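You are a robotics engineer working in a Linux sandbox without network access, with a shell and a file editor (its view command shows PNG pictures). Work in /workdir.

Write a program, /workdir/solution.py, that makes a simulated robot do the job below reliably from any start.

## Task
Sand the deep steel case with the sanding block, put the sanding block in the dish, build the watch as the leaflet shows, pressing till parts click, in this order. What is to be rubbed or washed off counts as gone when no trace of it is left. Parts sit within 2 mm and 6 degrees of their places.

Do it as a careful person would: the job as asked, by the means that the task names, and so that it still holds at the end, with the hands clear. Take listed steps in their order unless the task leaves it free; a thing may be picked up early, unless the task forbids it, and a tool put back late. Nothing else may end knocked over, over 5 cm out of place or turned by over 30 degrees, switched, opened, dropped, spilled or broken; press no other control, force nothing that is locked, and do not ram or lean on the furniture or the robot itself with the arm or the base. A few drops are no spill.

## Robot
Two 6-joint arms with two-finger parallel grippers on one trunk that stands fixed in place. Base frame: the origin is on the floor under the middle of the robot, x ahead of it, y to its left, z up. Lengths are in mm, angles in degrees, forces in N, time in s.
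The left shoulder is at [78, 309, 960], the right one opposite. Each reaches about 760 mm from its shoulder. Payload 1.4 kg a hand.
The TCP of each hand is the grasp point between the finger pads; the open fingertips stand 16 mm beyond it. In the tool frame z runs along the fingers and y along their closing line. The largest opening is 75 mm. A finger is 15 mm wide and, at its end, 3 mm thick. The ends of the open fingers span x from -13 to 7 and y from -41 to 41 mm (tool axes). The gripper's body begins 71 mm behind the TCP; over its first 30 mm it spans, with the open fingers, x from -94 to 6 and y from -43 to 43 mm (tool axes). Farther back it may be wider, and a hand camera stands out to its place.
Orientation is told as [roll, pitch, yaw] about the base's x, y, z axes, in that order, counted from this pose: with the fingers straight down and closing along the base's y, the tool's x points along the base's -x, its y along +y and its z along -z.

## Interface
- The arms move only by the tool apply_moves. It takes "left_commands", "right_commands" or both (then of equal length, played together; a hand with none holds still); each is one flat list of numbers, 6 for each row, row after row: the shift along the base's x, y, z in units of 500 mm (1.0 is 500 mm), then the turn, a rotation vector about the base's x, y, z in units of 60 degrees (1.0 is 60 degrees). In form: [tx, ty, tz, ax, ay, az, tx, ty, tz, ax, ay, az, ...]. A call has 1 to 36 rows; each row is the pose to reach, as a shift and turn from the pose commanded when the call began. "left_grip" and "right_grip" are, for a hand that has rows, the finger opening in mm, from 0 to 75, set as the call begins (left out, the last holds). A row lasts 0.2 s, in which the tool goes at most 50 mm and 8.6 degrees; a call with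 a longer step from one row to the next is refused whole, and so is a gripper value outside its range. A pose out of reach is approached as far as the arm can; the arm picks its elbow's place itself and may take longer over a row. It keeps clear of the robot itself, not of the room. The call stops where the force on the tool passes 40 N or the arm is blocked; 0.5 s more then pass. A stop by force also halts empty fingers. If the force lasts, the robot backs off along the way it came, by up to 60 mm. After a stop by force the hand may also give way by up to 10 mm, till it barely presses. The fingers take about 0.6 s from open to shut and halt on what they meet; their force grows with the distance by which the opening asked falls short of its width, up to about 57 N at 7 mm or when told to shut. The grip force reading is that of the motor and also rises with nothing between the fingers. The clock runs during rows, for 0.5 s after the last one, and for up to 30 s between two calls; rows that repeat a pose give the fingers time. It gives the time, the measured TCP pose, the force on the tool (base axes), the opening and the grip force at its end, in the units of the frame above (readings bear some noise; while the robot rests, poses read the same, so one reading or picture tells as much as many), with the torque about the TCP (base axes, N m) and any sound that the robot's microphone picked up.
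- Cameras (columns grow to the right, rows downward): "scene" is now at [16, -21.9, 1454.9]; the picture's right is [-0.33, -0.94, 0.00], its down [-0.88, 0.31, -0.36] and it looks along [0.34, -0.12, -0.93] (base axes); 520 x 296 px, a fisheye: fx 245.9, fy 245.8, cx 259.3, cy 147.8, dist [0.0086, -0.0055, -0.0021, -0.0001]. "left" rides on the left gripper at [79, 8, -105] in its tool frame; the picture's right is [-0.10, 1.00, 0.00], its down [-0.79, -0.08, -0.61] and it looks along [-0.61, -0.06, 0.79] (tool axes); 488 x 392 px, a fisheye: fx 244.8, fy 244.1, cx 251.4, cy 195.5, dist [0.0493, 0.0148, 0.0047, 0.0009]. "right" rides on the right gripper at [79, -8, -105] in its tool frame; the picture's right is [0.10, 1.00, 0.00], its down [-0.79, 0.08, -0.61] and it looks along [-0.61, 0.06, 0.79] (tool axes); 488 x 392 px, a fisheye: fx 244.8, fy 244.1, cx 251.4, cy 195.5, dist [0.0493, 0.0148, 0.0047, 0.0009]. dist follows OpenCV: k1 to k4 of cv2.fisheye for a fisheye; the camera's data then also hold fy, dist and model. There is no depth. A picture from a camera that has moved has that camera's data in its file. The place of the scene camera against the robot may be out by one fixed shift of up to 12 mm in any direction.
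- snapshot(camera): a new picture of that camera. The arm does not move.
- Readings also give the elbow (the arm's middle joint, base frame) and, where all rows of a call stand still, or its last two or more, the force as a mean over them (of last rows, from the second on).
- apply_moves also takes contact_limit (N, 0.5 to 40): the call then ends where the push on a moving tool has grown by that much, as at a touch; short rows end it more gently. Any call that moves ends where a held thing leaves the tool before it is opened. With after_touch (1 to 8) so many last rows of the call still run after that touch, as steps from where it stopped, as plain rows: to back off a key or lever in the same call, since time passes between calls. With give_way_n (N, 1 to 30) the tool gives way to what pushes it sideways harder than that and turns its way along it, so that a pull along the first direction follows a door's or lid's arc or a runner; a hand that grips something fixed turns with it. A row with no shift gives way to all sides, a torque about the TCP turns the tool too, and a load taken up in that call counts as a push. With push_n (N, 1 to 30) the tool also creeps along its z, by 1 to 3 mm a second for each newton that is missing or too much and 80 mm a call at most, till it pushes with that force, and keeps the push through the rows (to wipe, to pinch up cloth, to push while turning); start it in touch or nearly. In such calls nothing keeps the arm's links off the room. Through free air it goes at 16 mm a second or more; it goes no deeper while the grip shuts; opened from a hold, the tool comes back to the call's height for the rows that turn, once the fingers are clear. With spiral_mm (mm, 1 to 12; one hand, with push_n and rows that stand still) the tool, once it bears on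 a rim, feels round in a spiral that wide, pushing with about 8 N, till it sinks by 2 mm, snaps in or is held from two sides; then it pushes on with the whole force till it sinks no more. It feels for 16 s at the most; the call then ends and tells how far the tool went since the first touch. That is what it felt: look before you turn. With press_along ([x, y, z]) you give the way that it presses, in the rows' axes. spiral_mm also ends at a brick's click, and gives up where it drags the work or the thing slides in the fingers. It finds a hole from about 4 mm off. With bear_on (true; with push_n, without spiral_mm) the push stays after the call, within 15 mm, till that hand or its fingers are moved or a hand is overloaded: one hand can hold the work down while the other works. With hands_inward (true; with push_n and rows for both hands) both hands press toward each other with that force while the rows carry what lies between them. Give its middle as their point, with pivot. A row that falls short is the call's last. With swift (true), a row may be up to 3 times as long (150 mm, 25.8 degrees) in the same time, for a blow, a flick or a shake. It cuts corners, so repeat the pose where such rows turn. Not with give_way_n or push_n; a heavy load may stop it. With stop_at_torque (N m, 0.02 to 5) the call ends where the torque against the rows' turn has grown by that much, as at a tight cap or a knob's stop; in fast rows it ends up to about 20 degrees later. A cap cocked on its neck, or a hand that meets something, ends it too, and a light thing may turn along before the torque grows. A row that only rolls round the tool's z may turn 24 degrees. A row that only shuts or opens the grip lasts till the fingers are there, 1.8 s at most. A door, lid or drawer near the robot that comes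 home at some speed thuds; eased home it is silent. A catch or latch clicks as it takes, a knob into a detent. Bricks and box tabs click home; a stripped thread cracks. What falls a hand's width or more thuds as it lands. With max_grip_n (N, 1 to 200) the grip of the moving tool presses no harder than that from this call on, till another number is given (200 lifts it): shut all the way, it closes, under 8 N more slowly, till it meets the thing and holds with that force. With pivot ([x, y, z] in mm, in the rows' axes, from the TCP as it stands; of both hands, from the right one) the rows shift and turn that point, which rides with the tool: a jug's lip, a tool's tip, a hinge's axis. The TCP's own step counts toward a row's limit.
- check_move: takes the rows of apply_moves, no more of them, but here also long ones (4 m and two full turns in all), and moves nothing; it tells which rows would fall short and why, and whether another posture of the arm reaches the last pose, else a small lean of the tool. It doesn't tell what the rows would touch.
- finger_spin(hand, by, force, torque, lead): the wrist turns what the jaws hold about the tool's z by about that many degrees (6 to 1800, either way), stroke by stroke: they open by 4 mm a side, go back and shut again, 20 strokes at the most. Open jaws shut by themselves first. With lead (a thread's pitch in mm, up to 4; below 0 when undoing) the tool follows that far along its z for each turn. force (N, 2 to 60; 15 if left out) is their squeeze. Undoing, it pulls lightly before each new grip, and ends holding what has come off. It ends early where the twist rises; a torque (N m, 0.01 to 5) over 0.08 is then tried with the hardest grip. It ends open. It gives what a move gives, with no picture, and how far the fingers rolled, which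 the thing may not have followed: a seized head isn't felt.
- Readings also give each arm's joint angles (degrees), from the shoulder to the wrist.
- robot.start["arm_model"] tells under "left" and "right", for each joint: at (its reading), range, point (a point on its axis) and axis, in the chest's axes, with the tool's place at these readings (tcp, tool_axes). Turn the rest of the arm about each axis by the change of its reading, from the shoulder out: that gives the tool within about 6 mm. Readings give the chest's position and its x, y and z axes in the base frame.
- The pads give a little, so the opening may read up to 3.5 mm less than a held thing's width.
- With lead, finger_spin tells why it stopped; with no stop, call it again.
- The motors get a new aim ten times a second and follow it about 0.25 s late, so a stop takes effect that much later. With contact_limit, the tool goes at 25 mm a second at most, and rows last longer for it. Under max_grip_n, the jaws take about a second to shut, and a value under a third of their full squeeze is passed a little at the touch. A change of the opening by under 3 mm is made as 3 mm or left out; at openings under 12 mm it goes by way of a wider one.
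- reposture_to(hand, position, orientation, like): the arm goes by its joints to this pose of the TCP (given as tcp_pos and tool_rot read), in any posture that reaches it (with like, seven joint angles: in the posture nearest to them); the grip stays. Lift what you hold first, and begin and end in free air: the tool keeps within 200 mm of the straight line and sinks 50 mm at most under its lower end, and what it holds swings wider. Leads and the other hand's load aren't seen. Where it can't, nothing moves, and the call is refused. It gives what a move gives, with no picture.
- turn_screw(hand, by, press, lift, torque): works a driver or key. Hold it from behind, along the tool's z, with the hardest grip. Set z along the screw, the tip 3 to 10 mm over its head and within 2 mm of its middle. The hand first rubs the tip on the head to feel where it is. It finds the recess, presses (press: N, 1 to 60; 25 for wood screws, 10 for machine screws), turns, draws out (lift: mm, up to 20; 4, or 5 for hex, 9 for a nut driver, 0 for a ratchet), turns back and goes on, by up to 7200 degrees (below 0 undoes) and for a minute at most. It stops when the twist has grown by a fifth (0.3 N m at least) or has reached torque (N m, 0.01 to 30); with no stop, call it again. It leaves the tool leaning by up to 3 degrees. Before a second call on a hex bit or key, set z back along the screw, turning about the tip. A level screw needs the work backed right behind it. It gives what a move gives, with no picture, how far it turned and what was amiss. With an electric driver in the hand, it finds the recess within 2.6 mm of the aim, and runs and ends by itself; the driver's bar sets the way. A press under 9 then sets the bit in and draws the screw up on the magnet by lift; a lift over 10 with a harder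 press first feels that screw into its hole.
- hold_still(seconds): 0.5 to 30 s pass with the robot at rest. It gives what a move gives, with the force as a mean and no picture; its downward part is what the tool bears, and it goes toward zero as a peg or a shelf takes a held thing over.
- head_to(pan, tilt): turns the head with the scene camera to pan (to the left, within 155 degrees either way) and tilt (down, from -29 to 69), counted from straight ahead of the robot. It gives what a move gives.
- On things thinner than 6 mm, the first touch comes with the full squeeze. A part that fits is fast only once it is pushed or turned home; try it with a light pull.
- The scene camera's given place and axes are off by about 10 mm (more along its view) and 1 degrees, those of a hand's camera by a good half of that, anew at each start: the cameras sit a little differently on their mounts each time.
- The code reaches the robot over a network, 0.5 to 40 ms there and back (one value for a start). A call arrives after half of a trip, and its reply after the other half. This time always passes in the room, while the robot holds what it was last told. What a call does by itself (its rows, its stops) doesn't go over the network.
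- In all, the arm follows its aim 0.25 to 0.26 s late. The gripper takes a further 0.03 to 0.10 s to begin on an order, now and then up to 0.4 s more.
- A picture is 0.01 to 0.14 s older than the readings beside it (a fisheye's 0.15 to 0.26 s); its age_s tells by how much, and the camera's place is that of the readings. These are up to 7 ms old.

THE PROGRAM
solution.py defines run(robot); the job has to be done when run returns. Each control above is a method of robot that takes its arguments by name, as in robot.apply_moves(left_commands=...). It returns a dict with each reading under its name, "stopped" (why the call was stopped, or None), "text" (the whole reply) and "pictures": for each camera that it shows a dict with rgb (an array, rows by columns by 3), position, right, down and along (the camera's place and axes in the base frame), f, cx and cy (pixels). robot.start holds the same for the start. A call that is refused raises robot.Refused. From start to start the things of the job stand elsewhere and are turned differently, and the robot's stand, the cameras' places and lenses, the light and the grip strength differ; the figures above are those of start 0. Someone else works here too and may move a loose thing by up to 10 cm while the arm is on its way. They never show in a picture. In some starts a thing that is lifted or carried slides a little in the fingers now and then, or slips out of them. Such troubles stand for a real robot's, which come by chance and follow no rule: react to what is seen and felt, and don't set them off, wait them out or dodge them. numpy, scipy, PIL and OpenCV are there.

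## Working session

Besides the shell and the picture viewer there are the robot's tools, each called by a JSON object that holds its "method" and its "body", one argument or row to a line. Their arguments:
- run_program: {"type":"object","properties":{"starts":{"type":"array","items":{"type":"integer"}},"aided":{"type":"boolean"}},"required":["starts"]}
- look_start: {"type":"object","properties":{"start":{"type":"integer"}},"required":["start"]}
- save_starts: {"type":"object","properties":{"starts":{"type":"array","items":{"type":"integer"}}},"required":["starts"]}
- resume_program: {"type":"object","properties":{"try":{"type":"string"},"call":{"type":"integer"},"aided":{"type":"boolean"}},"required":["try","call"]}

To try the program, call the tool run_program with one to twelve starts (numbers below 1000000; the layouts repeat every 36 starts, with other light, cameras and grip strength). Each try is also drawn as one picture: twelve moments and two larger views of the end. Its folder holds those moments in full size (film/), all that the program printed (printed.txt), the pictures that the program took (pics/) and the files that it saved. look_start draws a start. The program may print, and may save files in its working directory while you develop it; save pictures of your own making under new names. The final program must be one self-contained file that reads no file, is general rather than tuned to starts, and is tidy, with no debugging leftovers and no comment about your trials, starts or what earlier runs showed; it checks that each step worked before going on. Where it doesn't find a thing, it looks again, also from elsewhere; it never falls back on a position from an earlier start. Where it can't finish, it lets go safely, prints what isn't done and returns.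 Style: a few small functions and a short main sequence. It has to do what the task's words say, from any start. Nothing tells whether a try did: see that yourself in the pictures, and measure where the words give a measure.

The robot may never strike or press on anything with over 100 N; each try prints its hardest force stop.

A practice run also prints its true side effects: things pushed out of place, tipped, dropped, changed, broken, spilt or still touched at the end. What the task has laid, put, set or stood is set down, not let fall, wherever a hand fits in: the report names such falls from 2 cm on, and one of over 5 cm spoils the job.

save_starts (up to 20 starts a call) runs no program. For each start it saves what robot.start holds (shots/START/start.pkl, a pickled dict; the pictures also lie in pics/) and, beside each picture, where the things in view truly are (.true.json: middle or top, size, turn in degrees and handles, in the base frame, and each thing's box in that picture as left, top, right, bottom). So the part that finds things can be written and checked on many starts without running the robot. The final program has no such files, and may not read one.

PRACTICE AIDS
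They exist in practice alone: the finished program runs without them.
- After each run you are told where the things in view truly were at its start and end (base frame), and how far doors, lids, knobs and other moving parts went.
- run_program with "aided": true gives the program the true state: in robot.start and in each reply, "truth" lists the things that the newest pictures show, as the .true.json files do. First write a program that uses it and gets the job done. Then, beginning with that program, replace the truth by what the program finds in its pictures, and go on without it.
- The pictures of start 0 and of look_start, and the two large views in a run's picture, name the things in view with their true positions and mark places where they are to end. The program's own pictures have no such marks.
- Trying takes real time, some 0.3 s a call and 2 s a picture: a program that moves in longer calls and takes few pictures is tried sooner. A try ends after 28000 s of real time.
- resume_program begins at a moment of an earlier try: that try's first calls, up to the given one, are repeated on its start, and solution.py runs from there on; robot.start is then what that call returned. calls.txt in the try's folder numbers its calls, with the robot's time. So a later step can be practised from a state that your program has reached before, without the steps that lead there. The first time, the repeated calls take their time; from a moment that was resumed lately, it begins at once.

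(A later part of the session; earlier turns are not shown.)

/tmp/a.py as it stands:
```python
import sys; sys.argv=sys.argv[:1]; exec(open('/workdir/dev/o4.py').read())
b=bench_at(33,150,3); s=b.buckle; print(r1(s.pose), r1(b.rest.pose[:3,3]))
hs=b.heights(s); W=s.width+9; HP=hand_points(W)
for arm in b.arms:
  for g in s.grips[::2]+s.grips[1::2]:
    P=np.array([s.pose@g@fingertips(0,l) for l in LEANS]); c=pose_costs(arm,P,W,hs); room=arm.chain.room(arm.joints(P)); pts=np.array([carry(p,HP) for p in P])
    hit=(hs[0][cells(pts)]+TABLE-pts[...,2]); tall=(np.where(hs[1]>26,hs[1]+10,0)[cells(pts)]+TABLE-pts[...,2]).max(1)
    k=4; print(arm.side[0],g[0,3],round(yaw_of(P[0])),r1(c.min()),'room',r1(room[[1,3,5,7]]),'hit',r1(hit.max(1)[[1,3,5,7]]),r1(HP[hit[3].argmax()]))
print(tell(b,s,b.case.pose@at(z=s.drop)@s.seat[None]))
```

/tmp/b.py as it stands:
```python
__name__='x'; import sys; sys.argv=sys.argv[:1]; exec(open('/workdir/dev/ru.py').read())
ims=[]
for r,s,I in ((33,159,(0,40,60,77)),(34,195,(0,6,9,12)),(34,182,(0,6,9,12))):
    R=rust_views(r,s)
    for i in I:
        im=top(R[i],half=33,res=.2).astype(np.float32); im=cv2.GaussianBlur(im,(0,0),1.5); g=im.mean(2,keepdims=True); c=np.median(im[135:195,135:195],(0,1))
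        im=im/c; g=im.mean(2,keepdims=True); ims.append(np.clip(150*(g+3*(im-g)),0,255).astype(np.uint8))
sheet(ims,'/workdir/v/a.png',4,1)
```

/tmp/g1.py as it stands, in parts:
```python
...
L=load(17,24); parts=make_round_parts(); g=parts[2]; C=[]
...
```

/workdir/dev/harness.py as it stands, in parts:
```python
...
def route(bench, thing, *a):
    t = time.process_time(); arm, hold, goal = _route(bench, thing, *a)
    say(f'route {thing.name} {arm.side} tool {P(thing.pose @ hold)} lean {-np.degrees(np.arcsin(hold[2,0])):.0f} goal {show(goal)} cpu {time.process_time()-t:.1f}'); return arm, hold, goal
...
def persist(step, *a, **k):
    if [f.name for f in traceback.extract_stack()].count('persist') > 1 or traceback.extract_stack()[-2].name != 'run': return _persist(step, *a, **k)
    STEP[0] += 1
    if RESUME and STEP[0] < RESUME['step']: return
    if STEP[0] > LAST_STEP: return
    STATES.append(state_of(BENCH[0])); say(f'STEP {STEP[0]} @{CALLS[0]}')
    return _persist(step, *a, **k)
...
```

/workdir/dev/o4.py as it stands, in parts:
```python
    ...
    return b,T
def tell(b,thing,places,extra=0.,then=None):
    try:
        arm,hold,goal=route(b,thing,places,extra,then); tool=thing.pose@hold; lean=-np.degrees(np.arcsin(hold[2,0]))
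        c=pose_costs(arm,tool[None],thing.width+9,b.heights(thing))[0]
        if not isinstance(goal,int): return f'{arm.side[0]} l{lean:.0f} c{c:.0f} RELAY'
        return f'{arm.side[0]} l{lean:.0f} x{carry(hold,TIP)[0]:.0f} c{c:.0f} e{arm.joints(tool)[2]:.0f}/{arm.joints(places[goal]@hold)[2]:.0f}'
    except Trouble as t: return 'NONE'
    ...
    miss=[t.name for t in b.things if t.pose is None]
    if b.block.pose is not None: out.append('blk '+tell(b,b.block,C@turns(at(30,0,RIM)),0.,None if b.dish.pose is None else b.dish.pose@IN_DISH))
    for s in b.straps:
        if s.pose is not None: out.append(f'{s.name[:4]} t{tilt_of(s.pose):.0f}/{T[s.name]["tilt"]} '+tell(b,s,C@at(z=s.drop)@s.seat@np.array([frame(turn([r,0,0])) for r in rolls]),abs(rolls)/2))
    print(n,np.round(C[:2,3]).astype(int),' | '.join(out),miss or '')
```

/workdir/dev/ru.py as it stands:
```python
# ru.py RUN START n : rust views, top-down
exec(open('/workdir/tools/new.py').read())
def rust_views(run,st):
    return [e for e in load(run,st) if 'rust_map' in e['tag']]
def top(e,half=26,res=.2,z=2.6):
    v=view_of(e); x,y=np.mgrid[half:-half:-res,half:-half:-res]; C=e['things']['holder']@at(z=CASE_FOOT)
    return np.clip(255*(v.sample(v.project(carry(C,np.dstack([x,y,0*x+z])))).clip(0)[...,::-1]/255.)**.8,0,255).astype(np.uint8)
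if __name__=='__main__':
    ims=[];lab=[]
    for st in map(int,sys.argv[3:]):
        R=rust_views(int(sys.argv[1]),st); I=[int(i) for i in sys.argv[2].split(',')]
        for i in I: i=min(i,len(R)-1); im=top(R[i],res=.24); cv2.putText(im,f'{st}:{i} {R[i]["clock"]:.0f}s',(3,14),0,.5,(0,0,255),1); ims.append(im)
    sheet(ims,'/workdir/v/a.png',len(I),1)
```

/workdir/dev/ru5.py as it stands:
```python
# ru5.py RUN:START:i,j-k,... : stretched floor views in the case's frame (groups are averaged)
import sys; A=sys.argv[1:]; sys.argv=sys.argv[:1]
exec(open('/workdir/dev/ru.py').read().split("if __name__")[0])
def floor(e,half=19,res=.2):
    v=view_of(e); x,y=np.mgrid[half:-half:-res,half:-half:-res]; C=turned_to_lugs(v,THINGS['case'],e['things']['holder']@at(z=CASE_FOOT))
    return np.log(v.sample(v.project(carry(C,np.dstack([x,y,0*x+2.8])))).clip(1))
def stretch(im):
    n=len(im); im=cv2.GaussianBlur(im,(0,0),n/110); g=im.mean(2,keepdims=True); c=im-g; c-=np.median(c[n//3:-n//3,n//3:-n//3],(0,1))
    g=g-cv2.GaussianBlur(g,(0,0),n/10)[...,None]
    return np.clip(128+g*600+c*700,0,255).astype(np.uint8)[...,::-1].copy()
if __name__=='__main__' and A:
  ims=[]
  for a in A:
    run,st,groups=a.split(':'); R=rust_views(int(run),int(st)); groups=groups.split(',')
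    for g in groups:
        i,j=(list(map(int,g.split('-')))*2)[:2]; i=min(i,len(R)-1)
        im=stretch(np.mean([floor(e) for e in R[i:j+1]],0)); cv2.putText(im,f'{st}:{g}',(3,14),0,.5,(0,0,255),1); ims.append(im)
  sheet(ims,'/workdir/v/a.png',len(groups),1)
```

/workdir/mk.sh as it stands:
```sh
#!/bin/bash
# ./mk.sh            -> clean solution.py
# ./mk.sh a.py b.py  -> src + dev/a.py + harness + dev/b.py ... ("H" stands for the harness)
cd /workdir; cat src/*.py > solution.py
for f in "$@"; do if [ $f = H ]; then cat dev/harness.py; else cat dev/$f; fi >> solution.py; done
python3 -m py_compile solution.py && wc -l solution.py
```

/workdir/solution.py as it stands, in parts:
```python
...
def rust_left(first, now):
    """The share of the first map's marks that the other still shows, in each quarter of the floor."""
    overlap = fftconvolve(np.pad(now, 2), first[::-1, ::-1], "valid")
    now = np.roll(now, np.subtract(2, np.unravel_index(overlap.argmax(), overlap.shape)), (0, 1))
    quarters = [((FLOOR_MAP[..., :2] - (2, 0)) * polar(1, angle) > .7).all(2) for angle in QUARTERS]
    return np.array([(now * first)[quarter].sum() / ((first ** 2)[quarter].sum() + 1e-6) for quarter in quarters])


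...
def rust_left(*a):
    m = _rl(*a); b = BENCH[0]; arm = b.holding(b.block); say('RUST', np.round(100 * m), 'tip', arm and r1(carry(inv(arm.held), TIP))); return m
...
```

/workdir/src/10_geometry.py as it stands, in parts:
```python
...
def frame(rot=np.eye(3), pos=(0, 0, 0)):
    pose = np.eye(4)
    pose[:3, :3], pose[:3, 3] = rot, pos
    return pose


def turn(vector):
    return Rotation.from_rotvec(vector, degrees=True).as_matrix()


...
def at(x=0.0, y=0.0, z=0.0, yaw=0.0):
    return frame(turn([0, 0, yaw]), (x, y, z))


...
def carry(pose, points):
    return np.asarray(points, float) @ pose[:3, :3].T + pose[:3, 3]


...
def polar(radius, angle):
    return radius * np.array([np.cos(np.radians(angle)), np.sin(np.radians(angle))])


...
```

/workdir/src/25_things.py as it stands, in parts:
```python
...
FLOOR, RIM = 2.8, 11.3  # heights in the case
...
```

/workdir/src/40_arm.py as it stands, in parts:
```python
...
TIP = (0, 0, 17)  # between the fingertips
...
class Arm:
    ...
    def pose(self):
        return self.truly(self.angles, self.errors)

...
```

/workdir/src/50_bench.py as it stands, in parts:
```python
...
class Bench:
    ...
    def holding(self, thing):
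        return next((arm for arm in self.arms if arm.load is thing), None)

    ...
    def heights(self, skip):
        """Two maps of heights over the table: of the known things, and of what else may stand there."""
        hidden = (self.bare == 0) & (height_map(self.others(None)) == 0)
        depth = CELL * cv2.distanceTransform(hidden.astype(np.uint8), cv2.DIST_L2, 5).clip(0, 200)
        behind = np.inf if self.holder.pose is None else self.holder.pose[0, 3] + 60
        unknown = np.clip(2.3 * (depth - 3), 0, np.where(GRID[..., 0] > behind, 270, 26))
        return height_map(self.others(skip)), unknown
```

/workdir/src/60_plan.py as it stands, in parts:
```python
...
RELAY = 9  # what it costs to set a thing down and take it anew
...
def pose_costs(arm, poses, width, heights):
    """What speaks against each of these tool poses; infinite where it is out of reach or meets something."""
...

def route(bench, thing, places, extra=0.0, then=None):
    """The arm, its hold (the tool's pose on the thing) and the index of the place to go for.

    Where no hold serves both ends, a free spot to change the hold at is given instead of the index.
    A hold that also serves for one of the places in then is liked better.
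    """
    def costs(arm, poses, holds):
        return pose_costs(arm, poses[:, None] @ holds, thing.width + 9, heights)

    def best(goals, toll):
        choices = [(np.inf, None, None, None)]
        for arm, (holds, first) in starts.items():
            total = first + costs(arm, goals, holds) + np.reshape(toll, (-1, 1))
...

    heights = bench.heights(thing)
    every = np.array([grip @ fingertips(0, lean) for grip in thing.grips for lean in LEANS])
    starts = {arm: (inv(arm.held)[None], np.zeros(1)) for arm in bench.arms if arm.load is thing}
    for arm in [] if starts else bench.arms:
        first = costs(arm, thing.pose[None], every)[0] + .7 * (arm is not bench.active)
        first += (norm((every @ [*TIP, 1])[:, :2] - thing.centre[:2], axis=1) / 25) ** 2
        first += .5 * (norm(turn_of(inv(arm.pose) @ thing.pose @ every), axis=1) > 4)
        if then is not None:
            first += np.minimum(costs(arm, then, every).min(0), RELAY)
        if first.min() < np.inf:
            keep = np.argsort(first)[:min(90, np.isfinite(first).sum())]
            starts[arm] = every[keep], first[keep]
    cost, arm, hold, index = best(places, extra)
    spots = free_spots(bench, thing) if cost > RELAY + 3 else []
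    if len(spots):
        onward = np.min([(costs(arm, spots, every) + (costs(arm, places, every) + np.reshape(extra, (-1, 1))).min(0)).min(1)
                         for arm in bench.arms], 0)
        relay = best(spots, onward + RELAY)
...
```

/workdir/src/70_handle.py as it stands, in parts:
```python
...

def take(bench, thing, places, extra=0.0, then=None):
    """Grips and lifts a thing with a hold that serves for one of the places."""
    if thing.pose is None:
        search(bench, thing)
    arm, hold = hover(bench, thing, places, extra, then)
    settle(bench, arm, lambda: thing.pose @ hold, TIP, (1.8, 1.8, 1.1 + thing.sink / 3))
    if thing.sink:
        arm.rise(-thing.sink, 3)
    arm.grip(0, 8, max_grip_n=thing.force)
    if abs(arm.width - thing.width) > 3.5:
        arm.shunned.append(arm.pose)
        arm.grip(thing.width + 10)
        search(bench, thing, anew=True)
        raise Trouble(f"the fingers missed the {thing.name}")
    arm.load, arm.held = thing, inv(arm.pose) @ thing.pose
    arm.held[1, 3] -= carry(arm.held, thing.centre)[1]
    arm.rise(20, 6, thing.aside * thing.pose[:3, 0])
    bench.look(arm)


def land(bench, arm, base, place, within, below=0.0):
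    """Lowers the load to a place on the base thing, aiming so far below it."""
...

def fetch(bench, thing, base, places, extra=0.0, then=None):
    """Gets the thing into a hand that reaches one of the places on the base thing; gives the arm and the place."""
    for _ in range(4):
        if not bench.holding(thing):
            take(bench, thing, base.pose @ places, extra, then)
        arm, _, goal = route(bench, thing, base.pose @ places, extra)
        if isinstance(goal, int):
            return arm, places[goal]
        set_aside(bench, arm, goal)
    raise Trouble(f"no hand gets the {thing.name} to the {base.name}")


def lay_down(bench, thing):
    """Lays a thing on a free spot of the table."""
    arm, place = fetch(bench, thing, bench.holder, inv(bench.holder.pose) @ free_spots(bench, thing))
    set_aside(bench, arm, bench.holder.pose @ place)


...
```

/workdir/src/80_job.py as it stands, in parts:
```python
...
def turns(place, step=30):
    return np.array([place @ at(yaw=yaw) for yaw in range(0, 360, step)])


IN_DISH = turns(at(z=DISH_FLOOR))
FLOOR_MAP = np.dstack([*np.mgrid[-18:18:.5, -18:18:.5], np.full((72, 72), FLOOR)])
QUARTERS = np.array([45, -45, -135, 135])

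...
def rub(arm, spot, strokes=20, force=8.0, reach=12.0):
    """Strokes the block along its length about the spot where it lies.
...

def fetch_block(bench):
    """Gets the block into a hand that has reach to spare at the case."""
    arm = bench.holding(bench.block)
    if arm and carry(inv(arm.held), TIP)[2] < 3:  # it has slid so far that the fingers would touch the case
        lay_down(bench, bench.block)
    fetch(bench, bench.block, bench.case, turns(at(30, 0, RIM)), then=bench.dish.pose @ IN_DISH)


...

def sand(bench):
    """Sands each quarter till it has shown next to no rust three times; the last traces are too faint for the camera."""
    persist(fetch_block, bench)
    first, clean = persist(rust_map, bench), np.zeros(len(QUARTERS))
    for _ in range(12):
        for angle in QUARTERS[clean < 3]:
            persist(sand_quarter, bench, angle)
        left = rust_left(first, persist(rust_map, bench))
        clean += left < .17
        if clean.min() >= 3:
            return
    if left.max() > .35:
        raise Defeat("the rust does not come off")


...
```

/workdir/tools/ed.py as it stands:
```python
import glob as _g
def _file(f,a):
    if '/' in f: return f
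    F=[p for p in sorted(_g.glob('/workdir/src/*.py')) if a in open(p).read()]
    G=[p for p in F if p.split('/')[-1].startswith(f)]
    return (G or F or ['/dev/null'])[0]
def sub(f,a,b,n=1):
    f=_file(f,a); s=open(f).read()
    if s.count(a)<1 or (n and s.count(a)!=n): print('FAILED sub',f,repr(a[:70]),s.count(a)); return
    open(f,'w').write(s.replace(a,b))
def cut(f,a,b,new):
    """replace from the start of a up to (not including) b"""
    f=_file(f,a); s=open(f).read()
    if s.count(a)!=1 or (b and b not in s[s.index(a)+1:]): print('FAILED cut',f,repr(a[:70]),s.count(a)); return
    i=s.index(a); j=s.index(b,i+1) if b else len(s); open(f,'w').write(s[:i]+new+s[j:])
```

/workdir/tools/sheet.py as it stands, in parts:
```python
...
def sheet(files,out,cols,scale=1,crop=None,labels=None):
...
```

View /workdir/v/a.png

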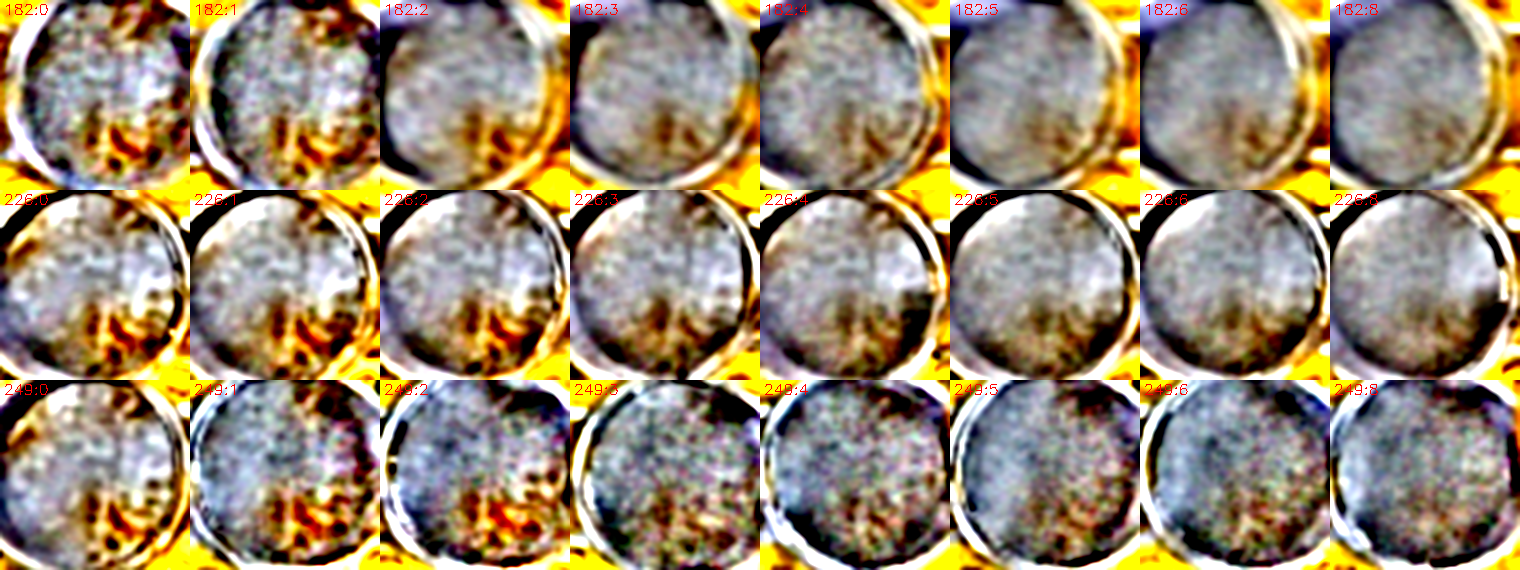

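```bash
cd /workdir && python3 - <<'E'
exec(open('tools/ed.py').read())
sub('60',"def route(bench, thing, places, extra=0.0, then=None):","def route(bench, thing, places, extra=0.0, then=()):")
sub('60',"A hold that also serves for one of the places in then is liked better.","A hold that also serves for one place of each set in then is liked better.")
sub('60',"""        if then is not None:
            first += np.minimum(costs(arm, then, every).min(0), RELAY)
""","""        first += sum(np.minimum(costs(arm, later, every).min(0), RELAY) for later in then)
""")
sub('70',"def take(bench, thing, places, extra=0.0, then=None):","def take(bench, thing, places, extra, then):")
sub('70',"def fetch(bench, thing, base, places, extra=0.0, then=None):","def fetch(bench, thing, base, places, extra=0.0, then=()):")
cut('80','def fetch_block(','def sand(bench)','''def fetch_block(bench, quarter=0):
    """Gets the block into a hand that has reach to spare over this quarter; gives the arm and the block's place."""
    arm = bench.holding(bench.block)
    if arm and carry(inv(arm.held), TIP)[2] < 3:  # it has slid so far that the fingers would touch the case
        lay_down(bench, bench.block)
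    farther = at(x=10) @ ON_RIM
    radial = (ON_RIM[quarter, :, :2, 0] @ polar(1, QUARTERS[quarter])) ** 2
    later = [*bench.case.pose @ farther, bench.dish.pose @ IN_DISH]
    arm, place = fetch(bench, bench.block, bench.case, farther[quarter], radial, later)
    return arm, at(x=-10) @ place


def sand_quarter(bench, quarter):
    arm, place = fetch_block(bench, quarter)
    land(bench, arm, bench.case, place, (2.5, 2.5, 4), 1.5)
    rub(arm, bench.case.pose @ place)


''')
sub('80',"for angle in QUARTERS[clean < 3]:\n            persist(sand_quarter, bench, angle)","for quarter in np.flatnonzero(clean < 3):\n            persist(sand_quarter, bench, quarter)")
sub('80',"QUARTERS = np.array([45, -45, -135, 135])","""QUARTERS = (45, -45, -135, 135)
# The block is tipped, so that the flat of its sole bears on the rim in one quarter: its edges would catch.
ON_RIM = np.array([turns(at(yaw=angle) @ at(20.3, 0, RIM) @ frame(turn([0, 5, 0])) @ at(-4)) for angle in QUARTERS])""")
p='dev/o4.py'; s=open(p).read()
s=s.replace("then=None):\n    try","then=()):\n    try")
a=s.index("    if b.block.pose is not None:"); b=s.index("    for s in b.straps:\n        if s.pose")
s=s[:a]+'''    if b.block.pose is not None:
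        F=C@at(x=10)@ON_RIM; later=[*F]+([] if b.dish.pose is None else [b.dish.pose@IN_DISH]); rad=lambda q:(ON_RIM[q,:,:2,0]@polar(1,QUARTERS[q]))**2
        out.append('blk '+tell(b,b.block,F[0],rad(0),later))
        try:
            arm,hold,_=route(b,b.block,F[0],rad(0),later); H=b.heights(b.block)
            cs=[pose_costs(arm,L@hold,33,H)+(rad(q) if q<4 else 0) for q,L in enumerate(later)]
            out[-1]+=' '+' '.join(f'{c.min():.0f}@{c.argmin()*30%180}' for c in cs)
        except Trouble: pass
'''+s[b:]
open(p,'w').write(s)
E
./mk.sh; python3 dev/o4.py all | cut -d'|' -f1
```

```text
1546 solution.py
0 [ 570 -100] blk r l30 x4 c3 e94/52 3@150 3@60 3@90 3@120 3@30 
1 [ 420 -100] blk NONE 
2 [520   0] blk l l30 x-4 c3 e86/65 3@120 3@30 3@60 3@90 inf@0 
3 [570  50] blk l l30 x-4 c3 e94/53 3@120 inf@0 3@60 3@90 inf@0 
4 [ 520 -100] blk r l20 x-4 c1 e135/45 1@120 1@60 1@60 1@120 1@60 
5 [420 -50] blk r l8 x-3 c0 e98/62 0@90 0@90 0@90 0@90 0@90 
6 [420 100] blk l l20 x-4 c1 e111/100 1@120 1@120 1@60 1@90 1@60 
7 [ 520 -100] blk r l20 x4 c1 e113/45 1@120 1@60 1@60 1@120 1@0 
8 [470 -50] blk r l14 x-4 c0 e117/43 0@120 0@90 0@90 0@90 0@30 
9 [470  50] blk l l14 x4 c0 e121/64 0@90 0@60 0@90 0@90 inf@0 
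10 [470 -50] blk r l14 x4 c0 e104/43 0@120 0@90 0@90 0@90 0@0 
11 [520 -50] blk r l25 x-4 c2 e61/51 2@150 2@60 2@90 2@120 2@60 
12 [470   0] blk r l20 x4 c1 e119/44 1@150 1@60 1@90 1@120 1@30 
13 [470 -50] blk r l14 x4 c0 e112/43 0@120 0@90 0@90 0@90 0@0 
14 [470   0] blk r l20 x-4 c1 e101/44 1@150 1@60 1@90 1@120 1@60 
15 [470  50] blk l l14 x-4 c0 e93/64 0@90 0@60 0@90 0@90 inf@0 
16 [470 -50] blk r l-6 x2 c3 e38/49 1@60 2@0 1@60 2@150 1@0 
17 [570   0] blk l l30 x-4 c3 e85/35 4@120 inf@0 3@90 4@60 inf@0 
18 [470 -50] blk r l14 x-4 c0 e122/43 0@120 0@90 0@90 0@90 0@0 
19 [570 -50] blk r l35 x4 c5 e120/52 4@150 4@30 5@90 4@120 5@30 
20 [470  50] blk l l14 x-4 c0 e91/64 0@90 0@60 0@90 0@90 inf@0 
21 [470   0] blk r l20 x-4 c1 e96/44 1@150 1@60 1@90 1@120 1@0 
22 [570  50] blk l l30 x-4 c3 e83/53 3@120 inf@0 3@60 3@90 inf@0 
23 [470   0] blk r l20 x-4 c1 e109/44 1@150 1@60 1@90 1@120 2@60 
24 [470 100] blk l l8 x-3 c0 e115/61 0@90 0@90 0@90 0@90 inf@0 
25 [520   0] blk r l30 x-4 c3 e86/46 3@150 3@60 3@90 3@120 3@60 
26 [470  50] blk l l14 x-4 c0 e72/64 0@90 0@60 0@90 0@90 inf@0 
27 [570  50] blk l l30 x-4 c3 e83/53 3@120 inf@0 3@60 3@90 inf@0 
28 [520 -50] blk r l25 x-4 c2 e101/51 2@150 2@60 2@90 2@120 2@60 
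29 [470  50] blk l l14 x4 c0 e106/64 0@90 0@60 0@90 0@90 inf@0 
30 [520 -50] blk l l30 x-4 c3 e87/49 3@120 inf@0 3@60 4@60 inf@0 
31 [420 100] blk l l14 x4 c0 e136/91 0@90 0@90 0@90 0@90 0@90 
32 [ 420 -100] blk r l2 x-1 c0 e120/79 0@90 0@120 0@90 0@90 0@0 
33 [420  50] blk r l20 x4 c4 e104/46 1@30 1@60 1@90 1@120 1@30 
34 [470 -50] blk r l14 x-4 c0 e99/43 0@120 0@90 0@90 0@90 0@0 
35 [520 100] blk l l20 x-4 c1 e87/64 1@120 1@60 1@60 1@120 inf@0 
```

```bash
cd /workdir && cat > dev/x7.py <<'E'

def sand(bench):
    persist(fetch_block, bench)
    first = persist(rust_map, bench); rust_left(first, persist(rust_map, bench))
    for quarter in [0] * 4 + [2] * 5 + [3] * 4 + [1] * 4 + [0, 1, 2, 3]:
        persist(sand_quarter, bench, quarter)
        rust_left(first, persist(rust_map, bench))
    rust_left(first, persist(rust_map, bench))
E
./mk.sh x7.py H; echo 'LAST_STEP=3; CLOCK_LIMIT=1500' >> solution.py
```

```text
1733 solution.py
```

{"method": "run_program", "body": {
  "starts": [257,260,258,284],
  "aided": true
}}

```text
start 257: the program ran to its end; ended at 1200 s after 812 calls; force stops 0; side effects: ww block is still touched; picture: runs/040_start257/film.png
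truly, at the start (base frame, mm): sanding block middle [347.0, -32.0, 751.0], turned -97.0 degrees; deep steel case middle [422.0, -50.0, 768.0], turned -90.0 degrees; dish top [420.0, -249.0, 744.0], turned 4.0 degrees; movement ring middle [406.0, 166.0, 759.0], turned -76.0 degrees; dial movement middle [423.0, 98.0, 760.0], turned -146.0 degrees; domed watch glass middle [352.0, 153.0, 759.0], turned -76.0 degrees; fluted bezel middle [369.0, 85.0, 760.0], turned -76.0 degrees; buckle strap middle [247.0, -89.0, 742.0], turned 179.0 degrees; tail strap middle [312.0, -166.0, 759.0], turned -94.0 degrees; watch parts board middle [387.0, 125.0, 749.0], turned -76.0 degrees; strap rest middle [290.0, -166.0, 748.0], turned -94.0 degrees; dish middle [420.0, -249.0, 747.0], turned 4.0 degrees; watch leaflet middle [643.0, -121.0, 873.0], turned -80.0 degrees; red tin middle [340.0, -495.0, 752.0], turned -80.0 degrees
truly, at the end (base frame, mm): sanding block middle [422.0, -33.0, 819.0], turned -90.0 degrees; deep steel case middle [422.0, -50.0, 768.0], turned -84.0 degrees; dish top [420.0, -249.0, 744.0], turned 4.0 degrees; movement ring middle [406.0, 166.0, 759.0], turned -76.0 degrees; dial movement middle [423.0, 98.0, 760.0], turned -146.0 degrees; domed watch glass middle [352.0, 153.0, 759.0], turned -76.0 degrees; fluted bezel middle [369.0, 85.0, 760.0], turned -76.0 degrees; buckle strap middle [247.0, -89.0, 742.0], turned 179.0 degrees; tail strap middle [312.0, -166.0, 759.0], turned -94.0 degrees; watch parts board middle [387.0, 125.0, 749.0], turned -76.0 degrees; strap rest middle [290.0, -166.0, 748.0], turned -94.0 degrees; watch leaflet middle [643.0, -121.0, 873.0], turned -80.0 degrees; dish middle [420.0, -249.0, 747.0], turned 4.0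 degrees
truly, parts that move: parcel box left front ear turns from 90 (shut) to 0 (open) degrees: -0 at the start, -0 to -0 on the way, -0 at the end; parcel box left side turns from 90 (shut) to 0 (open) degrees: 0 at the start, 0 to 0 on the way, 0 at the end; parcel box left back ear turns from 90 (shut) to 0 (open) degrees: 0 at the start, 0 to 0 on the way, 0 at the end

start 260: the program ran to its end; ended at 1227 s after 781 calls; force stops 0; side effects: ww block is still touched; picture: runs/040_start260/film.png
truly, at the start (base frame, mm): sanding block middle [316.0, -62.0, 751.0], turned -97.0 degrees; deep steel case middle [472.0, -50.0, 768.0], turned -90.0 degrees; dish top [465.0, -259.0, 744.0], turned 71.0 degrees; movement ring middle [410.0, 213.0, 759.0], turned -88.0 degrees; dial movement middle [413.0, 143.0, 760.0], turned -158.0 degrees; domed watch glass middle [354.0, 211.0, 759.0], turned -88.0 degrees; fluted bezel middle [357.0, 141.0, 760.0], turned -88.0 degrees; buckle strap middle [383.0, -67.0, 742.0], turned -80.0 degrees; tail strap middle [355.0, -252.0, 759.0], turned -83.0 degrees; strap rest middle [334.0, -255.0, 748.0], turned -83.0 degrees; dish middle [465.0, -259.0, 747.0], turned 71.0 degrees; watch parts board middle [383.0, 177.0, 749.0], turned -88.0 degrees; red tin middle [390.0, -495.0, 752.0], turned -80.0 degrees
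truly, at the end (base frame, mm): sanding block middle [471.0, -40.0, 798.0], turned -165.0 degrees; deep steel case middle [472.0, -51.0, 768.0], turned -94.0 degrees; dish top [465.0, -259.0, 744.0], turned 71.0 degrees; movement ring middle [410.0, 213.0, 759.0], turned -88.0 degrees; dial movement middle [413.0, 143.0, 760.0], turned -158.0 degrees; domed watch glass middle [354.0, 211.0, 759.0], turned -88.0 degrees; fluted bezel middle [357.0, 141.0, 760.0], turned -88.0 degrees; buckle strap middle [383.0, -67.0, 742.0], turned -80.0 degrees; tail strap middle [355.0, -252.0, 759.0], turned -83.0 degrees; dish middle [465.0, -259.0, 747.0], turned 71.0 degrees; watch leaflet middle [704.0, -110.0, 873.0], turned -88.0 degrees; watch parts board middle [383.0, 177.0, 749.0], turned -88.0 degrees; strap rest middle [334.0, -255.0, 748.0], turned -83.0 degrees
truly, parts that move: parcel box left front ear turns from 90 (shut) to 0 (open) degrees: -0 at the start, -0 to -0 on the way, -0 at the end; parcel box left side turns from 90 (shut) to 0 (open) degrees: 0 at the start, 0 to 0 on the way, 0 at the end; parcel box inner wall turns from 90 (shut) to 0 (open) degrees: 0 at the start, 0 to 0 on the way, 0 at the end
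the right arm lost its way on the rim
the right arm lost its way on the rim
the right arm lost its way on the rim
the right arm lost its way on the rim
the right arm lost its way on the rim
the right arm lost its way on the rim
the right arm lost its way on the rim
7 tries have failed; not done: sanding the case, putting the block in the dish, fitting the ring, fitting the dial, fitting the glass, fitting the bezel, fitting the buckle strap, fitting the tail strap, making sure that the block is still in the dish

start 258: the program ran to its end; ended at 1264 s after 817 calls; force stops 0; side effects: ww block is still touched; picture: runs/040_start258/film.png
truly, at the start (base frame, mm): sanding block middle [354.0, 69.0, 751.0], turned 73.0 degrees; deep steel case middle [422.0, 100.0, 768.0], turned -90.0 degrees; dish top [430.0, -125.0, 744.0], turned -90.0 degrees; movement ring middle [400.0, 319.0, 759.0], turned -122.0 degrees; dial movement middle [363.0, 260.0, 760.0], turned 168.0 degrees; domed watch glass middle [353.0, 349.0, 759.0], turned -122.0 degrees; fluted bezel middle [316.0, 289.0, 760.0], turned -122.0 degrees; buckle strap middle [237.0, -81.0, 748.0], turned 96.0 degrees; tail strap middle [322.0, -91.0, 759.0], turned -122.0 degrees; strap rest middle [303.0, -81.0, 748.0], turned -122.0 degrees; watch parts board middle [358.0, 304.0, 749.0], turned -122.0 degrees; dish middle [430.0, -125.0, 747.0], turned -90.0 degrees; watch leaflet middle [629.0, 94.0, 873.0], turned -80.0 degrees; red tin middle [340.0, -345.0, 752.0], turned -80.0 degrees; strap carton middle [460.0, -350.0, 749.0], turned -6.0 degrees
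truly, at the end (base frame, mm): sanding block middle [419.0, 86.0, 826.0], turned 91.0 degrees; deep steel case middle [422.0, 101.0, 768.0], turned -98.0 degrees; dish top [430.0, -125.0, 744.0], turned -90.0 degrees; movement ring middle [400.0, 319.0, 759.0], turned -122.0 degrees; dial movement middle [363.0, 260.0, 760.0], turned 168.0 degrees; domed watch glass middle [353.0, 349.0, 759.0], turned -122.0 degrees; fluted bezel middle [316.0, 289.0, 760.0], turned -122.0 degrees; buckle strap middle [237.0, -81.0, 748.0], turned 96.0 degrees; tail strap middle [322.0, -91.0, 759.0], turned -122.0 degrees; watch leaflet middle [629.0, 94.0, 873.0], turned -80.0 degrees; parcel box left front ear middle [319.0, -442.0, 741.0], turned to -0.0 degrees (shut 90.0, open 0.0); red tin middle [340.0, -345.0, 752.0], turned -80.0 degrees; strap rest middle [303.0, -81.0, 748.0], turned -122.0 degrees; dish middle [430.0, -125.0, 747.0], turned -90.0 degrees; parcel box inner wall middle [271.0, -570.0, 741.0], turned to 0.0 degrees (shut 90.0, open 0.0); watch parts board middle [358.0, 304.0, 749.0], turned -122.0 degrees
truly, parts that move: parcel box left front ear turns from 90 (shut) to 0 (open) degrees: -0 at the start, -0 to -0 on the way, -0 at the end; parcel box left side turns from 90 (shut) to 0 (open) degrees: 0 at the start, 0 to 0 on the way, 0 at the end; parcel box wall top turns from 90 (shut) to 0 (open) degrees: -0 at the start, -0 to -0 on the way, -0 at the end; parcel box front wall turns from 90 (shut) to 0 (open) degrees: -0 at the start, -0 to -0 on the way, -0 at the end; parcel box inner wall turns from 90 (shut) to 0 (open) degrees: 0 at the start, 0 to 0 on the way, 0 at the end; parcel box left back ear turns from 90 (shut) to 0 (open) degrees: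 0 at the start, 0 to 0 on the way, 0 at the end

start 284: the program ran to its end; ended at 84 s after 28 calls; force stops 0; side effects: none; picture: runs/040_start284/film.png
truly, at the start (base frame, mm): sanding block middle [280.0, -110.0, 751.0], turned -155.0 degrees; deep steel case middle [422.0, -100.0, 768.0], turned -90.0 degrees; dish top [430.0, -325.0, 744.0], turned -90.0 degrees; movement ring middle [395.0, 139.0, 759.0], turned -70.0 degrees; dial movement middle [419.0, 74.0, 760.0], turned -140.0 degrees; domed watch glass middle [343.0, 120.0, 759.0], turned -70.0 degrees; fluted bezel middle [367.0, 54.0, 760.0], turned -70.0 degrees; buckle strap middle [217.0, -399.0, 742.0], turned 179.0 degrees; tail strap middle [316.0, -329.0, 759.0], turned -101.0 degrees; watch parts board middle [381.0, 97.0, 749.0], turned -70.0 degrees; strap rest middle [294.0, -325.0, 748.0], turned -101.0 degrees; dish middle [430.0, -325.0, 747.0], turned -90.0 degrees; watch leaflet middle [617.0, -68.0, 873.0], turned -96.0 degrees; red tin middle [340.0, -545.0, 752.0], turned -80.0 degrees; strap carton middle [460.0, -550.0, 749.0], turned -6.0 degrees
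truly, at the end (base frame, mm): sanding block middle [280.0, -110.0, 751.0], turned -155.0 degrees; deep steel case middle [422.0, -100.0, 768.0], turned -90.0 degrees; dish top [430.0, -325.0, 744.0], turned -90.0 degrees; movement ring middle [395.0, 139.0, 759.0], turned -70.0 degrees; dial movement middle [419.0, 74.0, 760.0], turned -140.0 degrees; domed watch glass middle [343.0, 120.0, 759.0], turned -70.0 degrees; fluted bezel middle [367.0, 54.0, 760.0], turned -70.0 degrees; buckle strap middle [217.0, -399.0, 742.0], turned 179.0 degrees; tail strap middle [316.0, -329.0, 759.0], turned -101.0 degrees; dish middle [430.0, -325.0, 747.0], turned -90.0 degrees; strap rest middle [294.0, -325.0, 748.0], turned -101.0 degrees; red tin middle [340.0, -545.0, 752.0], turned -80.0 degrees; strap carton middle [460.0, -550.0, 749.0], turned -6.0 degrees; watch leaflet middle [617.0, -68.0, 873.0], turned -96.0 degrees; parcel box left side middle [411.0, -642.0, 741.0], turned to 0.0 degrees (shut 90.0, open 0.0); parcel box left front ear middle [318.0, -642.0, 741.0], turned to -0.0 degrees (shut 90.0, open 0.0)
truly, parts that move: parcel box left front ear turns from 90 (shut) to 0 (open) degrees: -0 at the start, -0 to -0 on the way, -0 at the end; parcel box left side turns from 90 (shut) to 0 (open) degrees: 0 at the start, 0 to 0 on the way, 0 at the end; parcel box left back ear turns from 90 (shut) to 0 (open) degrees: 0 at the start, 0 to 0 on the way, 0 at the end
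CRASH TypeError: cannot unpack non-iterable NoneType object
```

```bash
cd /workdir && tail -42 runs/040_start284/log.txt | cut -c1-200; ./st 40 257 260 258 | grep -v sand_q | cut -c1-60 | sed 's/tip.*//' | paste -sd' ' | sed 's/RUST//g' | fold -w 220
```

```text
  83.7     detect dish any ok #7 0.90 q 1.00 next [0.29] (8.5 -224.8 1.0 y89.8 t0.3) T[10 -225 0..14 y-90 t0] E[-1.8 0.3 1.2 -0.2d]
  83.7     detect sanding block any ok #3 0.88 q 0.93 next [] (-139.8 -10.3 1.1 y25.0 t0.2) T[-140 -10 0..22 y-155 t0] E[0.0 -0.3 1.1 0.0d]
  83.7     detect tail strap any ok #5 0.47 q 0.44 next [0.42] (-92.5 -172.4 16.8 y-101.7 t0.3) T[-104 -229 17..21 y-101 t0] E[-0.1 1.1 -0.2 -0.7d]
  83.7  ! survey TypeError('cannot unpack non-iterable NoneType object')
  83.7  Traceback (most recent call last):
  File "solution.py", line 1728, in run
    try: _run(Spy(robot))
         ~~~~^^^^^^^^^^^^
  File "solution.py", line 1538, in run
    persist(step, bench, *arguments)
    ~~~~~~~^^^^^^^^^^^^^^^^^^^^^^^^^
  File "solution.py", line 1711, in persist
    return _persist(step, *a, **k)
  File "solution.py", line 1165, in persist
    return step(*arguments)
  File "solution.py", line 1580, in g
    try: r = f(*a, **k)
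             ~^^^^^^^^^
  File "solution.py", line 1141, in survey
    bench.detect(views, thing)
    ~~~~~~~~~~~~^^^^^^^^^^^^^^
  File "solution.py", line 1653, in detect
    del SCORES[:]; old = thing.pose; r = _detect(s, views, thing, anywhere); S = sorted(SCORES, key=lambda f: -f[0])
                                         ~~~~~~~^^^^^^^^^^^^^^^^^^^^^^^^^^^
  File "solution.py", line 971, in detect
    quality, pose, _ = self.fit(view, thing, guess, ground)
                       ~~~~~~~~^^^^^^^^^^^^^^^^^^^^^^^^^^^^
  File "solution.py", line 1649, in bfit
    r = _bfit(s, view, thing, guess, *a); r[1] is None or SCORES.append((r[0], view.last_fit[0] if hasattr(view, 'last_fit') else 0, r[1], view.index)); return r
  File "solution.py", line 955, in fit
    on, beside = (resting(thing, guess, heights) for heights in (ground, cv2.erode(ground, np.ones((5, 5)))))
    ^^^^^^^^^^
  File "solution.py", line 955, in <genexpr>
    on, beside = (resting(thing, guess, heights) for heights in (ground, cv2.erode(ground, np.ones((5, 5)))))
                  ~~~~~~~^^^^^^^^^^^^^^^^^^^^^^^
  File "solution.py", line 544, in resting
    rise_x, rise_y, z = linprog([0, 0, 1], -np.c_[sole, np.ones(len(sole))], -under, bounds=[(-.6, .6)] * 2 + [(0, 99)]).x
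    ^^^^^^^^^^^^^^^^^
TypeError: cannot unpack non-iterable NoneType object

  83.7  END cpu 24.048842172999997
  83.7  MAXRSS MB 419
== 257 144.1  [82 77 112 82]  187.7  [60 84 108 88]  231.2  [31 52 93 79]  274.4  [16 76 103 78]  331.0  [12 38 62 54]  387.1  [1 45 10 22]  444.6  [5 19 5 22]  501.9  [3 25 5 26]  559.5  [6 20 3 17]  616.9  [2 36 1 4]  
665.5  [10 36 1 -0]  713.4  [8 30 0 5]  761.1  [8 32 -0 11]  809.4  [8 57 1 12]  856.5  [10 -22 2 4]  904.5  [5 -14 2 10]  952.7  [7 -18 1 11]  1000.9  [11 -29 1 10]  1043.7  [3 -17 2 8]  1091.2  [11 -47 1 7]  1148.8  [6
 -21 1 14]  1197.4  [6 -27 0 10]  1200.1  [10 -22 -1 9]  == 260 152.5  [97 88 99 89]  205.5  [31 87 99 72]  262.7  [14 105 92 59]  319.6  [6 107 67 56]  376.3  [7 82 71 42]  434.3  [6 80 12 38]  493.1  [8 85 12 36]  552.
6  [9 66 4 38]  611.8  [7 61 -0 27]  671.2  [7 75 1 23]  717.5  [12 30 2 18]  767.7  [3 55 2 17]  815.9  [8 56 1 17]  858.9  [6 54 3 8]  914.6  [5 27 2 4]  972.4  [2 8 3 7]  1030.3  [4 -7 3 2]  1091.0  [4 3 4 12]  1115.5
 TEXT ['stopped in row 3 (right hand): the arm was blo 1117.6 PRINT the right arm lost its way on the rim 1133.5 TEXT ['stopped in row 3 (right hand): the arm was blo 1135.6 PRINT the right arm lost its way on the rim 11
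55.7 TEXT ['stopped in row 3 (right hand): the arm was blo 1157.8 PRINT the right arm lost its way on the rim 1175.7 TEXT ['stopped in row 3 (right hand): the arm was blo 1177.7 PRINT the right arm lost its way on the ri
m 1191.0 TEXT ['stopped in row 3 (right hand): the arm was blo 1193.1 PRINT the right arm lost its way on the rim 1206.8 TEXT ['stopped in row 3 (right hand): the arm was blo 1208.8 PRINT the right arm lost its way on th
e rim 1224.8 TEXT ['stopped in row 3 (right hand): the arm was blo 1226.8 PRINT the right arm lost its way on the rim 1226.8 PRINT 7 tries have failed; not done: sanding the case == 258 170.0  [92 104 89 89]  221.4  [61 
84 93 85]  273.4  [31 78 86 79]  325.4  [53 72 68 64]  378.7  [42 50 56 60]  425.5  [35 67 13 40]  471.7  [34 72 8 35]  520.2  [41 65 3 22]  564.4  [30 55 0 3]  608.1  [35 57 -1 10]  666.6  [27 45 -1 3]  726.7  [18 43 -0
 -0]  786.9  [18 38 0 -6]  845.0  [8 43 -0 -2]  889.8  [-13 17 1 -1]  935.2  [0 12 1 -0]  981.1  [3 10 1 -0]  1041.7  [-1 7 1 -0]  1099.8  [2 9 1 -1]  1155.7  [-3 7 1 -2]  1201.7  [-3 9 1 -1]  1261.5  [4 9 -1 -1]  1264.2
  [-3 6 1 -5] 
```

```bash
cd /workdir && V=1 ./st 40 260 | tail -16 | cut -c1-400; grep -n 'lost its' runs/040_start260/log.txt | head -2
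```

```text
1135.6 > sand_quarter 0 @701
11,0(2.8) 1155.7 TEXT ['stopped in row 3 (right hand): the arm was blocked; the commanded pose is now the measured one'] [0.4, 0.3, -0.7] width 24.2
-1,-1(2.8) 1157.8 PRINT the right arm lost its way on the rim
1157.8 > sand_quarter 0 @721
11,0(2.8) -11,-0(2.8) 11,0(2.8) 1175.7 TEXT ['stopped in row 3 (right hand): the arm was blocked; the commanded pose is now the measured one'] [0.6, -0.7, 0.2] width 24.2
-3,1(2.9) 1177.7 PRINT the right arm lost its way on the rim
1177.7 > sand_quarter 0 @737
10,-0(2.8) 1191.0 TEXT ['stopped in row 3 (right hand): the arm was blocked; the commanded pose is now the measured one'] [1.5, 1.0, -0.6] width 24.2
-5,0(2.8) 1193.1 PRINT the right arm lost its way on the rim
1193.1 > sand_quarter 0 @751
11,1(2.8) 1206.8 TEXT ['stopped in row 3 (right hand): the arm was blocked; the commanded pose is now the measured one'] [0.9, 0.4, -0.4] width 24.2
-4,1(2.8) 1208.8 PRINT the right arm lost its way on the rim
1208.8 > sand_quarter 0 @765
13,1(2.8) -7,0(2.8) 12,3(2.7) 1224.8 TEXT ['stopped in row 3 (right hand): the arm was blocked; the commanded pose is now the measured one'] [0.8, 0.7, -0.2] width 24.2
-2,2(3.1) 1226.8 PRINT the right arm lost its way on the rim
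1226.8 PRINT 7 tries have failed; not done: sanding the case, putting the block in the dish, fitting the ring, fitting the dial, fitting the glass, fi
601:1117.6    ! rub Trouble('the right arm lost its way on the rim')
602:1117.6   ! sand_quarter Trouble('the right arm lost its way on the rim')
```

```bash
cd /workdir && sed -n 585,603p runs/040_start260/log.txt | cut -c1-220; grep 'route' runs/040_start260/log.txt | cut -c1-130 | awk '{print $1,$6,$7,$8,$9,$10,$11,$12,$13,$14,$15}' | tail -32 | head -26; head -c 600 runs/040_start260/calls.txt; grep -n blocked runs/040_start260/calls.txt | head -3 | cut -c1-600
```

```text
1091.0    look #63 right (-25.0 16.5 74.4 y105.0 t8.1) holder 0.89 shift [0.1 1.7 0.1] | load q 0.67 d [-0 0.1 0.6][-0.3 0.3 0.5] at (-23.5 8.2 73.7 y102.5 t39.8) T[-23 11 64..109 y-75 t40] E[-2.2 4.0 -3.9 -2.5d]
1091.0      case (1.5 -0.7 21.7 y-2.5 t0.0) T[2 1 22..33 y-87 t0] E[1.5 -1.8 -0.4 -5.5d]
1091.0   < rust_map .
1091.0   RUST [4 3 4 12] tip [6.7 -0.4 5.3]
1091.0   > sand_quarter 0 @670
1091.0    route sanding block right tool (-24.3 14.3 90.3 y105.0 t8.1) lean 48 goal 11 cpu 0.0
1091.0    > land right case (11.5 11.5 11.6 y15.1 t5.0) [2.50 2.50 4] 1.50 @670
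1102.6     look #64 right (20.8 10.3 52.3 y14.6 t43.5) holder 0.76 shift [2.2 -0.5 1.9] | load q 0.71 d [-0 -0.1 0.1][-0 0.6 0.2] at (14.5 9.0 46.9 y12.8 t5.6) T[9 8 45..73 y-166 t6] E[6.1 1.7 -1.1 -1.2d]
1107.5       arrive [1.7 0 1.5] F [0.5, -1.1, 2.2]
1108.6     look #65 right (22.1 12.8 39.0 y14.3 t44.5) holder 0.77 shift [0.7 1.1 0.2] | load q 0.75 d [-2.2 -0.2 0.4][-0.1 -0.7 0.7] at (13.9 10.9 34.1 y13.3 t4.0) T[10 9 32..59 y-166 t5] E[4.2 2.5 0.1 -0.7d]
1108.6    > rub right (13.5 10.3 33.3 y12.6 t5.0) @680
1111.6     stroke [9 -0.4 0.5] [-0 -0.1] 0.0 2.8 end 1 [-3.3, -1.6, 8.4]
1112.8     stroke [-13.3 1.7 -1.3] [0.7 0.3] 0.0 2.8 end -1 [4.4, 1.1, 7.2]
1113.9     stroke [14.9 3.5 -0.3] [0.4 -0.7] -0.1 3.0 end 1 [-5.2, -2.3, 8.6]
1115.5        TEXT ['stopped in row 3 (right hand): the arm was blocked; the commanded pose is now the measured one'] [-0.1, 1.9, -0.8] width 24.2
1115.5     stroke [-1 2 5.6] [1.6 -2.8] -0.2 2.7 end -1 [-0.1, 1.9, -0.8]
1117.6    ! rub Trouble('the right arm lost its way on the rim')
1117.6   ! sand_quarter Trouble('the right arm lost its way on the rim')
1117.6   PRINT the right arm lost its way on the rim
90.2 tool (-154.6 -11.6 25.9 y82.7 t13.9) lean 14 goal 11
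126.6 tool (-153.2 -12.3 26.7 y82.6 t13.8) lean 14 goal 11
139.2 tool (-155.5 -13.7 41.2 y82.9 t13.3) lean 15 goal 11
152.5 tool (-24.2 15.5 94.7 y105.2 t8.6) lean 15 goal 11
205.5 tool (-22.5 14.2 92.0 y104.9 t7.8) lean 16 goal 10
262.7 tool (-22.8 14.4 89.9 y104.6 t7.7) lean 17 goal 10
319.6 tool (-22.3 14.5 90.5 y104.7 t8.0) lean 18 goal 10
376.3 tool (-22.8 14.2 89.5 y104.6 t7.9) lean 19 goal 3
434.3 tool (-24.5 12.0 93.0 y104.5 t7.9) lean 21 goal 3
493.1 tool (-21.4 13.9 92.8 y104.5 t8.0) lean 22 goal 3
552.6 tool (-22.4 13.8 93.1 y104.6 t7.9) lean 23 goal 3
611.8 tool (-21.4 13.5 93.3 y104.5 t7.9) lean 24 goal 3
671.2 tool (-23.6 14.6 92.5 y104.5 t8.0) lean 25 goal 10
717.5 tool (-24.1 15.2 94.5 y104.6 t8.6) lean 28 goal 10
767.7 tool (-22.8 15.3 93.7 y104.6 t8.6) lean 31 goal 10
815.9 tool (-22.7 14.2 94.1 y104.3 t8.5) lean 34 goal 11
858.9 tool (-23.4 17.1 93.6 y104.9 t8.6) lean 34 goal 1
914.6 tool (-23.2 11.7 94.3 y104.3 t7.8) lean 40 goal 1
972.4 tool (-23.3 13.3 94.1 y104.7 t7.9) lean 44 goal 1
1030.3 tool (-24.7 14.1 93.2 y104.7 t8.1) lean 47 goal 0
1091.0 tool (-24.3 14.3 90.3 y105.0 t8.1) lean 48 goal 11
1117.6 tool (11.1 10.7 50.4 y14.3 t44.5) lean 48 goal 0
1135.6 tool (14.0 8.4 50.1 y43.5 t44.5) lean 49 goal 0
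1157.8 tool (9.7 13.9 49.8 y45.5 t44.9) lean 49 goal 11
1177.7 tool (11.5 16.0 49.7 y15.6 t44.9) lean 49 goal 11
1193.1 tool (13.4 12.8 49.6 y15.5 t45.7) lean 51 goal 11
1 8.2 s apply_moves
2 9.3 s apply_moves
3 17.0 s apply_moves
4 20.9 s apply_moves
5 22.1 s hold_still
6 22.1 s snapshot
7 25.3 s apply_moves
8 26.4 s hold_still
9 26.4 s snapshot
10 34.0 s apply_moves
11 35.1 s hold_still
12 35.1 s snapshot
13 39.9 s apply_moves
14 41.0 s hold_still
15 41.0 s snapshot
16 49.0 s apply_moves
17 53.5 s apply_moves
18 61.3 s apply_moves
19 64.6 s apply_moves
20 65.7 s hold_still
21 65.7 s snapshot
22 74.1 s apply_moves
23 74.8 s apply_moves
24 75.9 s hold_still
25 75.9 s snapshot
26 81.5 s apply_moves
27 82.6 s hold_still
28 82.7 s snapshot
29 89.0 s apply_moves
3
```

```bash
cd /workdir && cat > dev/ru7.py <<'E'
# ru7.py RUN START : each rust view minus the mean of the last ones
import sys; B=sys.argv[1:]; sys.argv=sys.argv[:1]
exec(open('/workdir/dev/ru5.py').read().split("if __name__=='__main__' and A")[0].replace('A=sys.argv[1:]','A=[]'))
R=rust_views(int(B[0]),int(B[1])); F=[floor(e,21,.25) for e in R]; last=np.mean(F[-3:],0)
def al(f):
    w=np.eye(2,3,dtype=np.float32); x,y=np.mgrid[21:-21:-.25,21:-21:-.25]
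    try: _,w=cv2.findTransformECC(last.mean(2).astype(np.float32),f.mean(2).astype(np.float32),w,cv2.MOTION_TRANSLATION,(3,50,1e-4),None,5)
    except Exception: pass
    return cv2.warpAffine(f,w,f.shape[1::-1],flags=cv2.INTER_LINEAR+cv2.WARP_INVERSE_MAP,borderMode=cv2.BORDER_REPLICATE)
F=[al(f) for f in F]; last=np.mean(F[-3:],0); ims=[]
for i,f in enumerate(F):
    d=cv2.GaussianBlur(f-last,(0,0),2); d-=np.median(d[40:100,40:100],(0,1))
    im=np.clip(170+d*900,0,255).astype(np.uint8)[...,::-1].copy(); cv2.putText(im,f'{i}',(3,14),0,.5,(0,0,255),1); ims.append(im)
sheet(ims,'/workdir/v/a.png',8,1)
E
python3 dev/ru7.py 40 258; for s in 257 258; do grep route runs/040_start$s/log.txt | sed 's/.*lean //; s/ goal.*//' | paste -sd' '; done
```

```text
8 8 8 8 8 7 7 6 6 5 5 5 5 5 6 6 6 6 6 6 6 5 5 5
20 20 20 20 21 22 25 26 29 31 32 33 34 35 36 37 39 40 41 44 45 46 47 47
```

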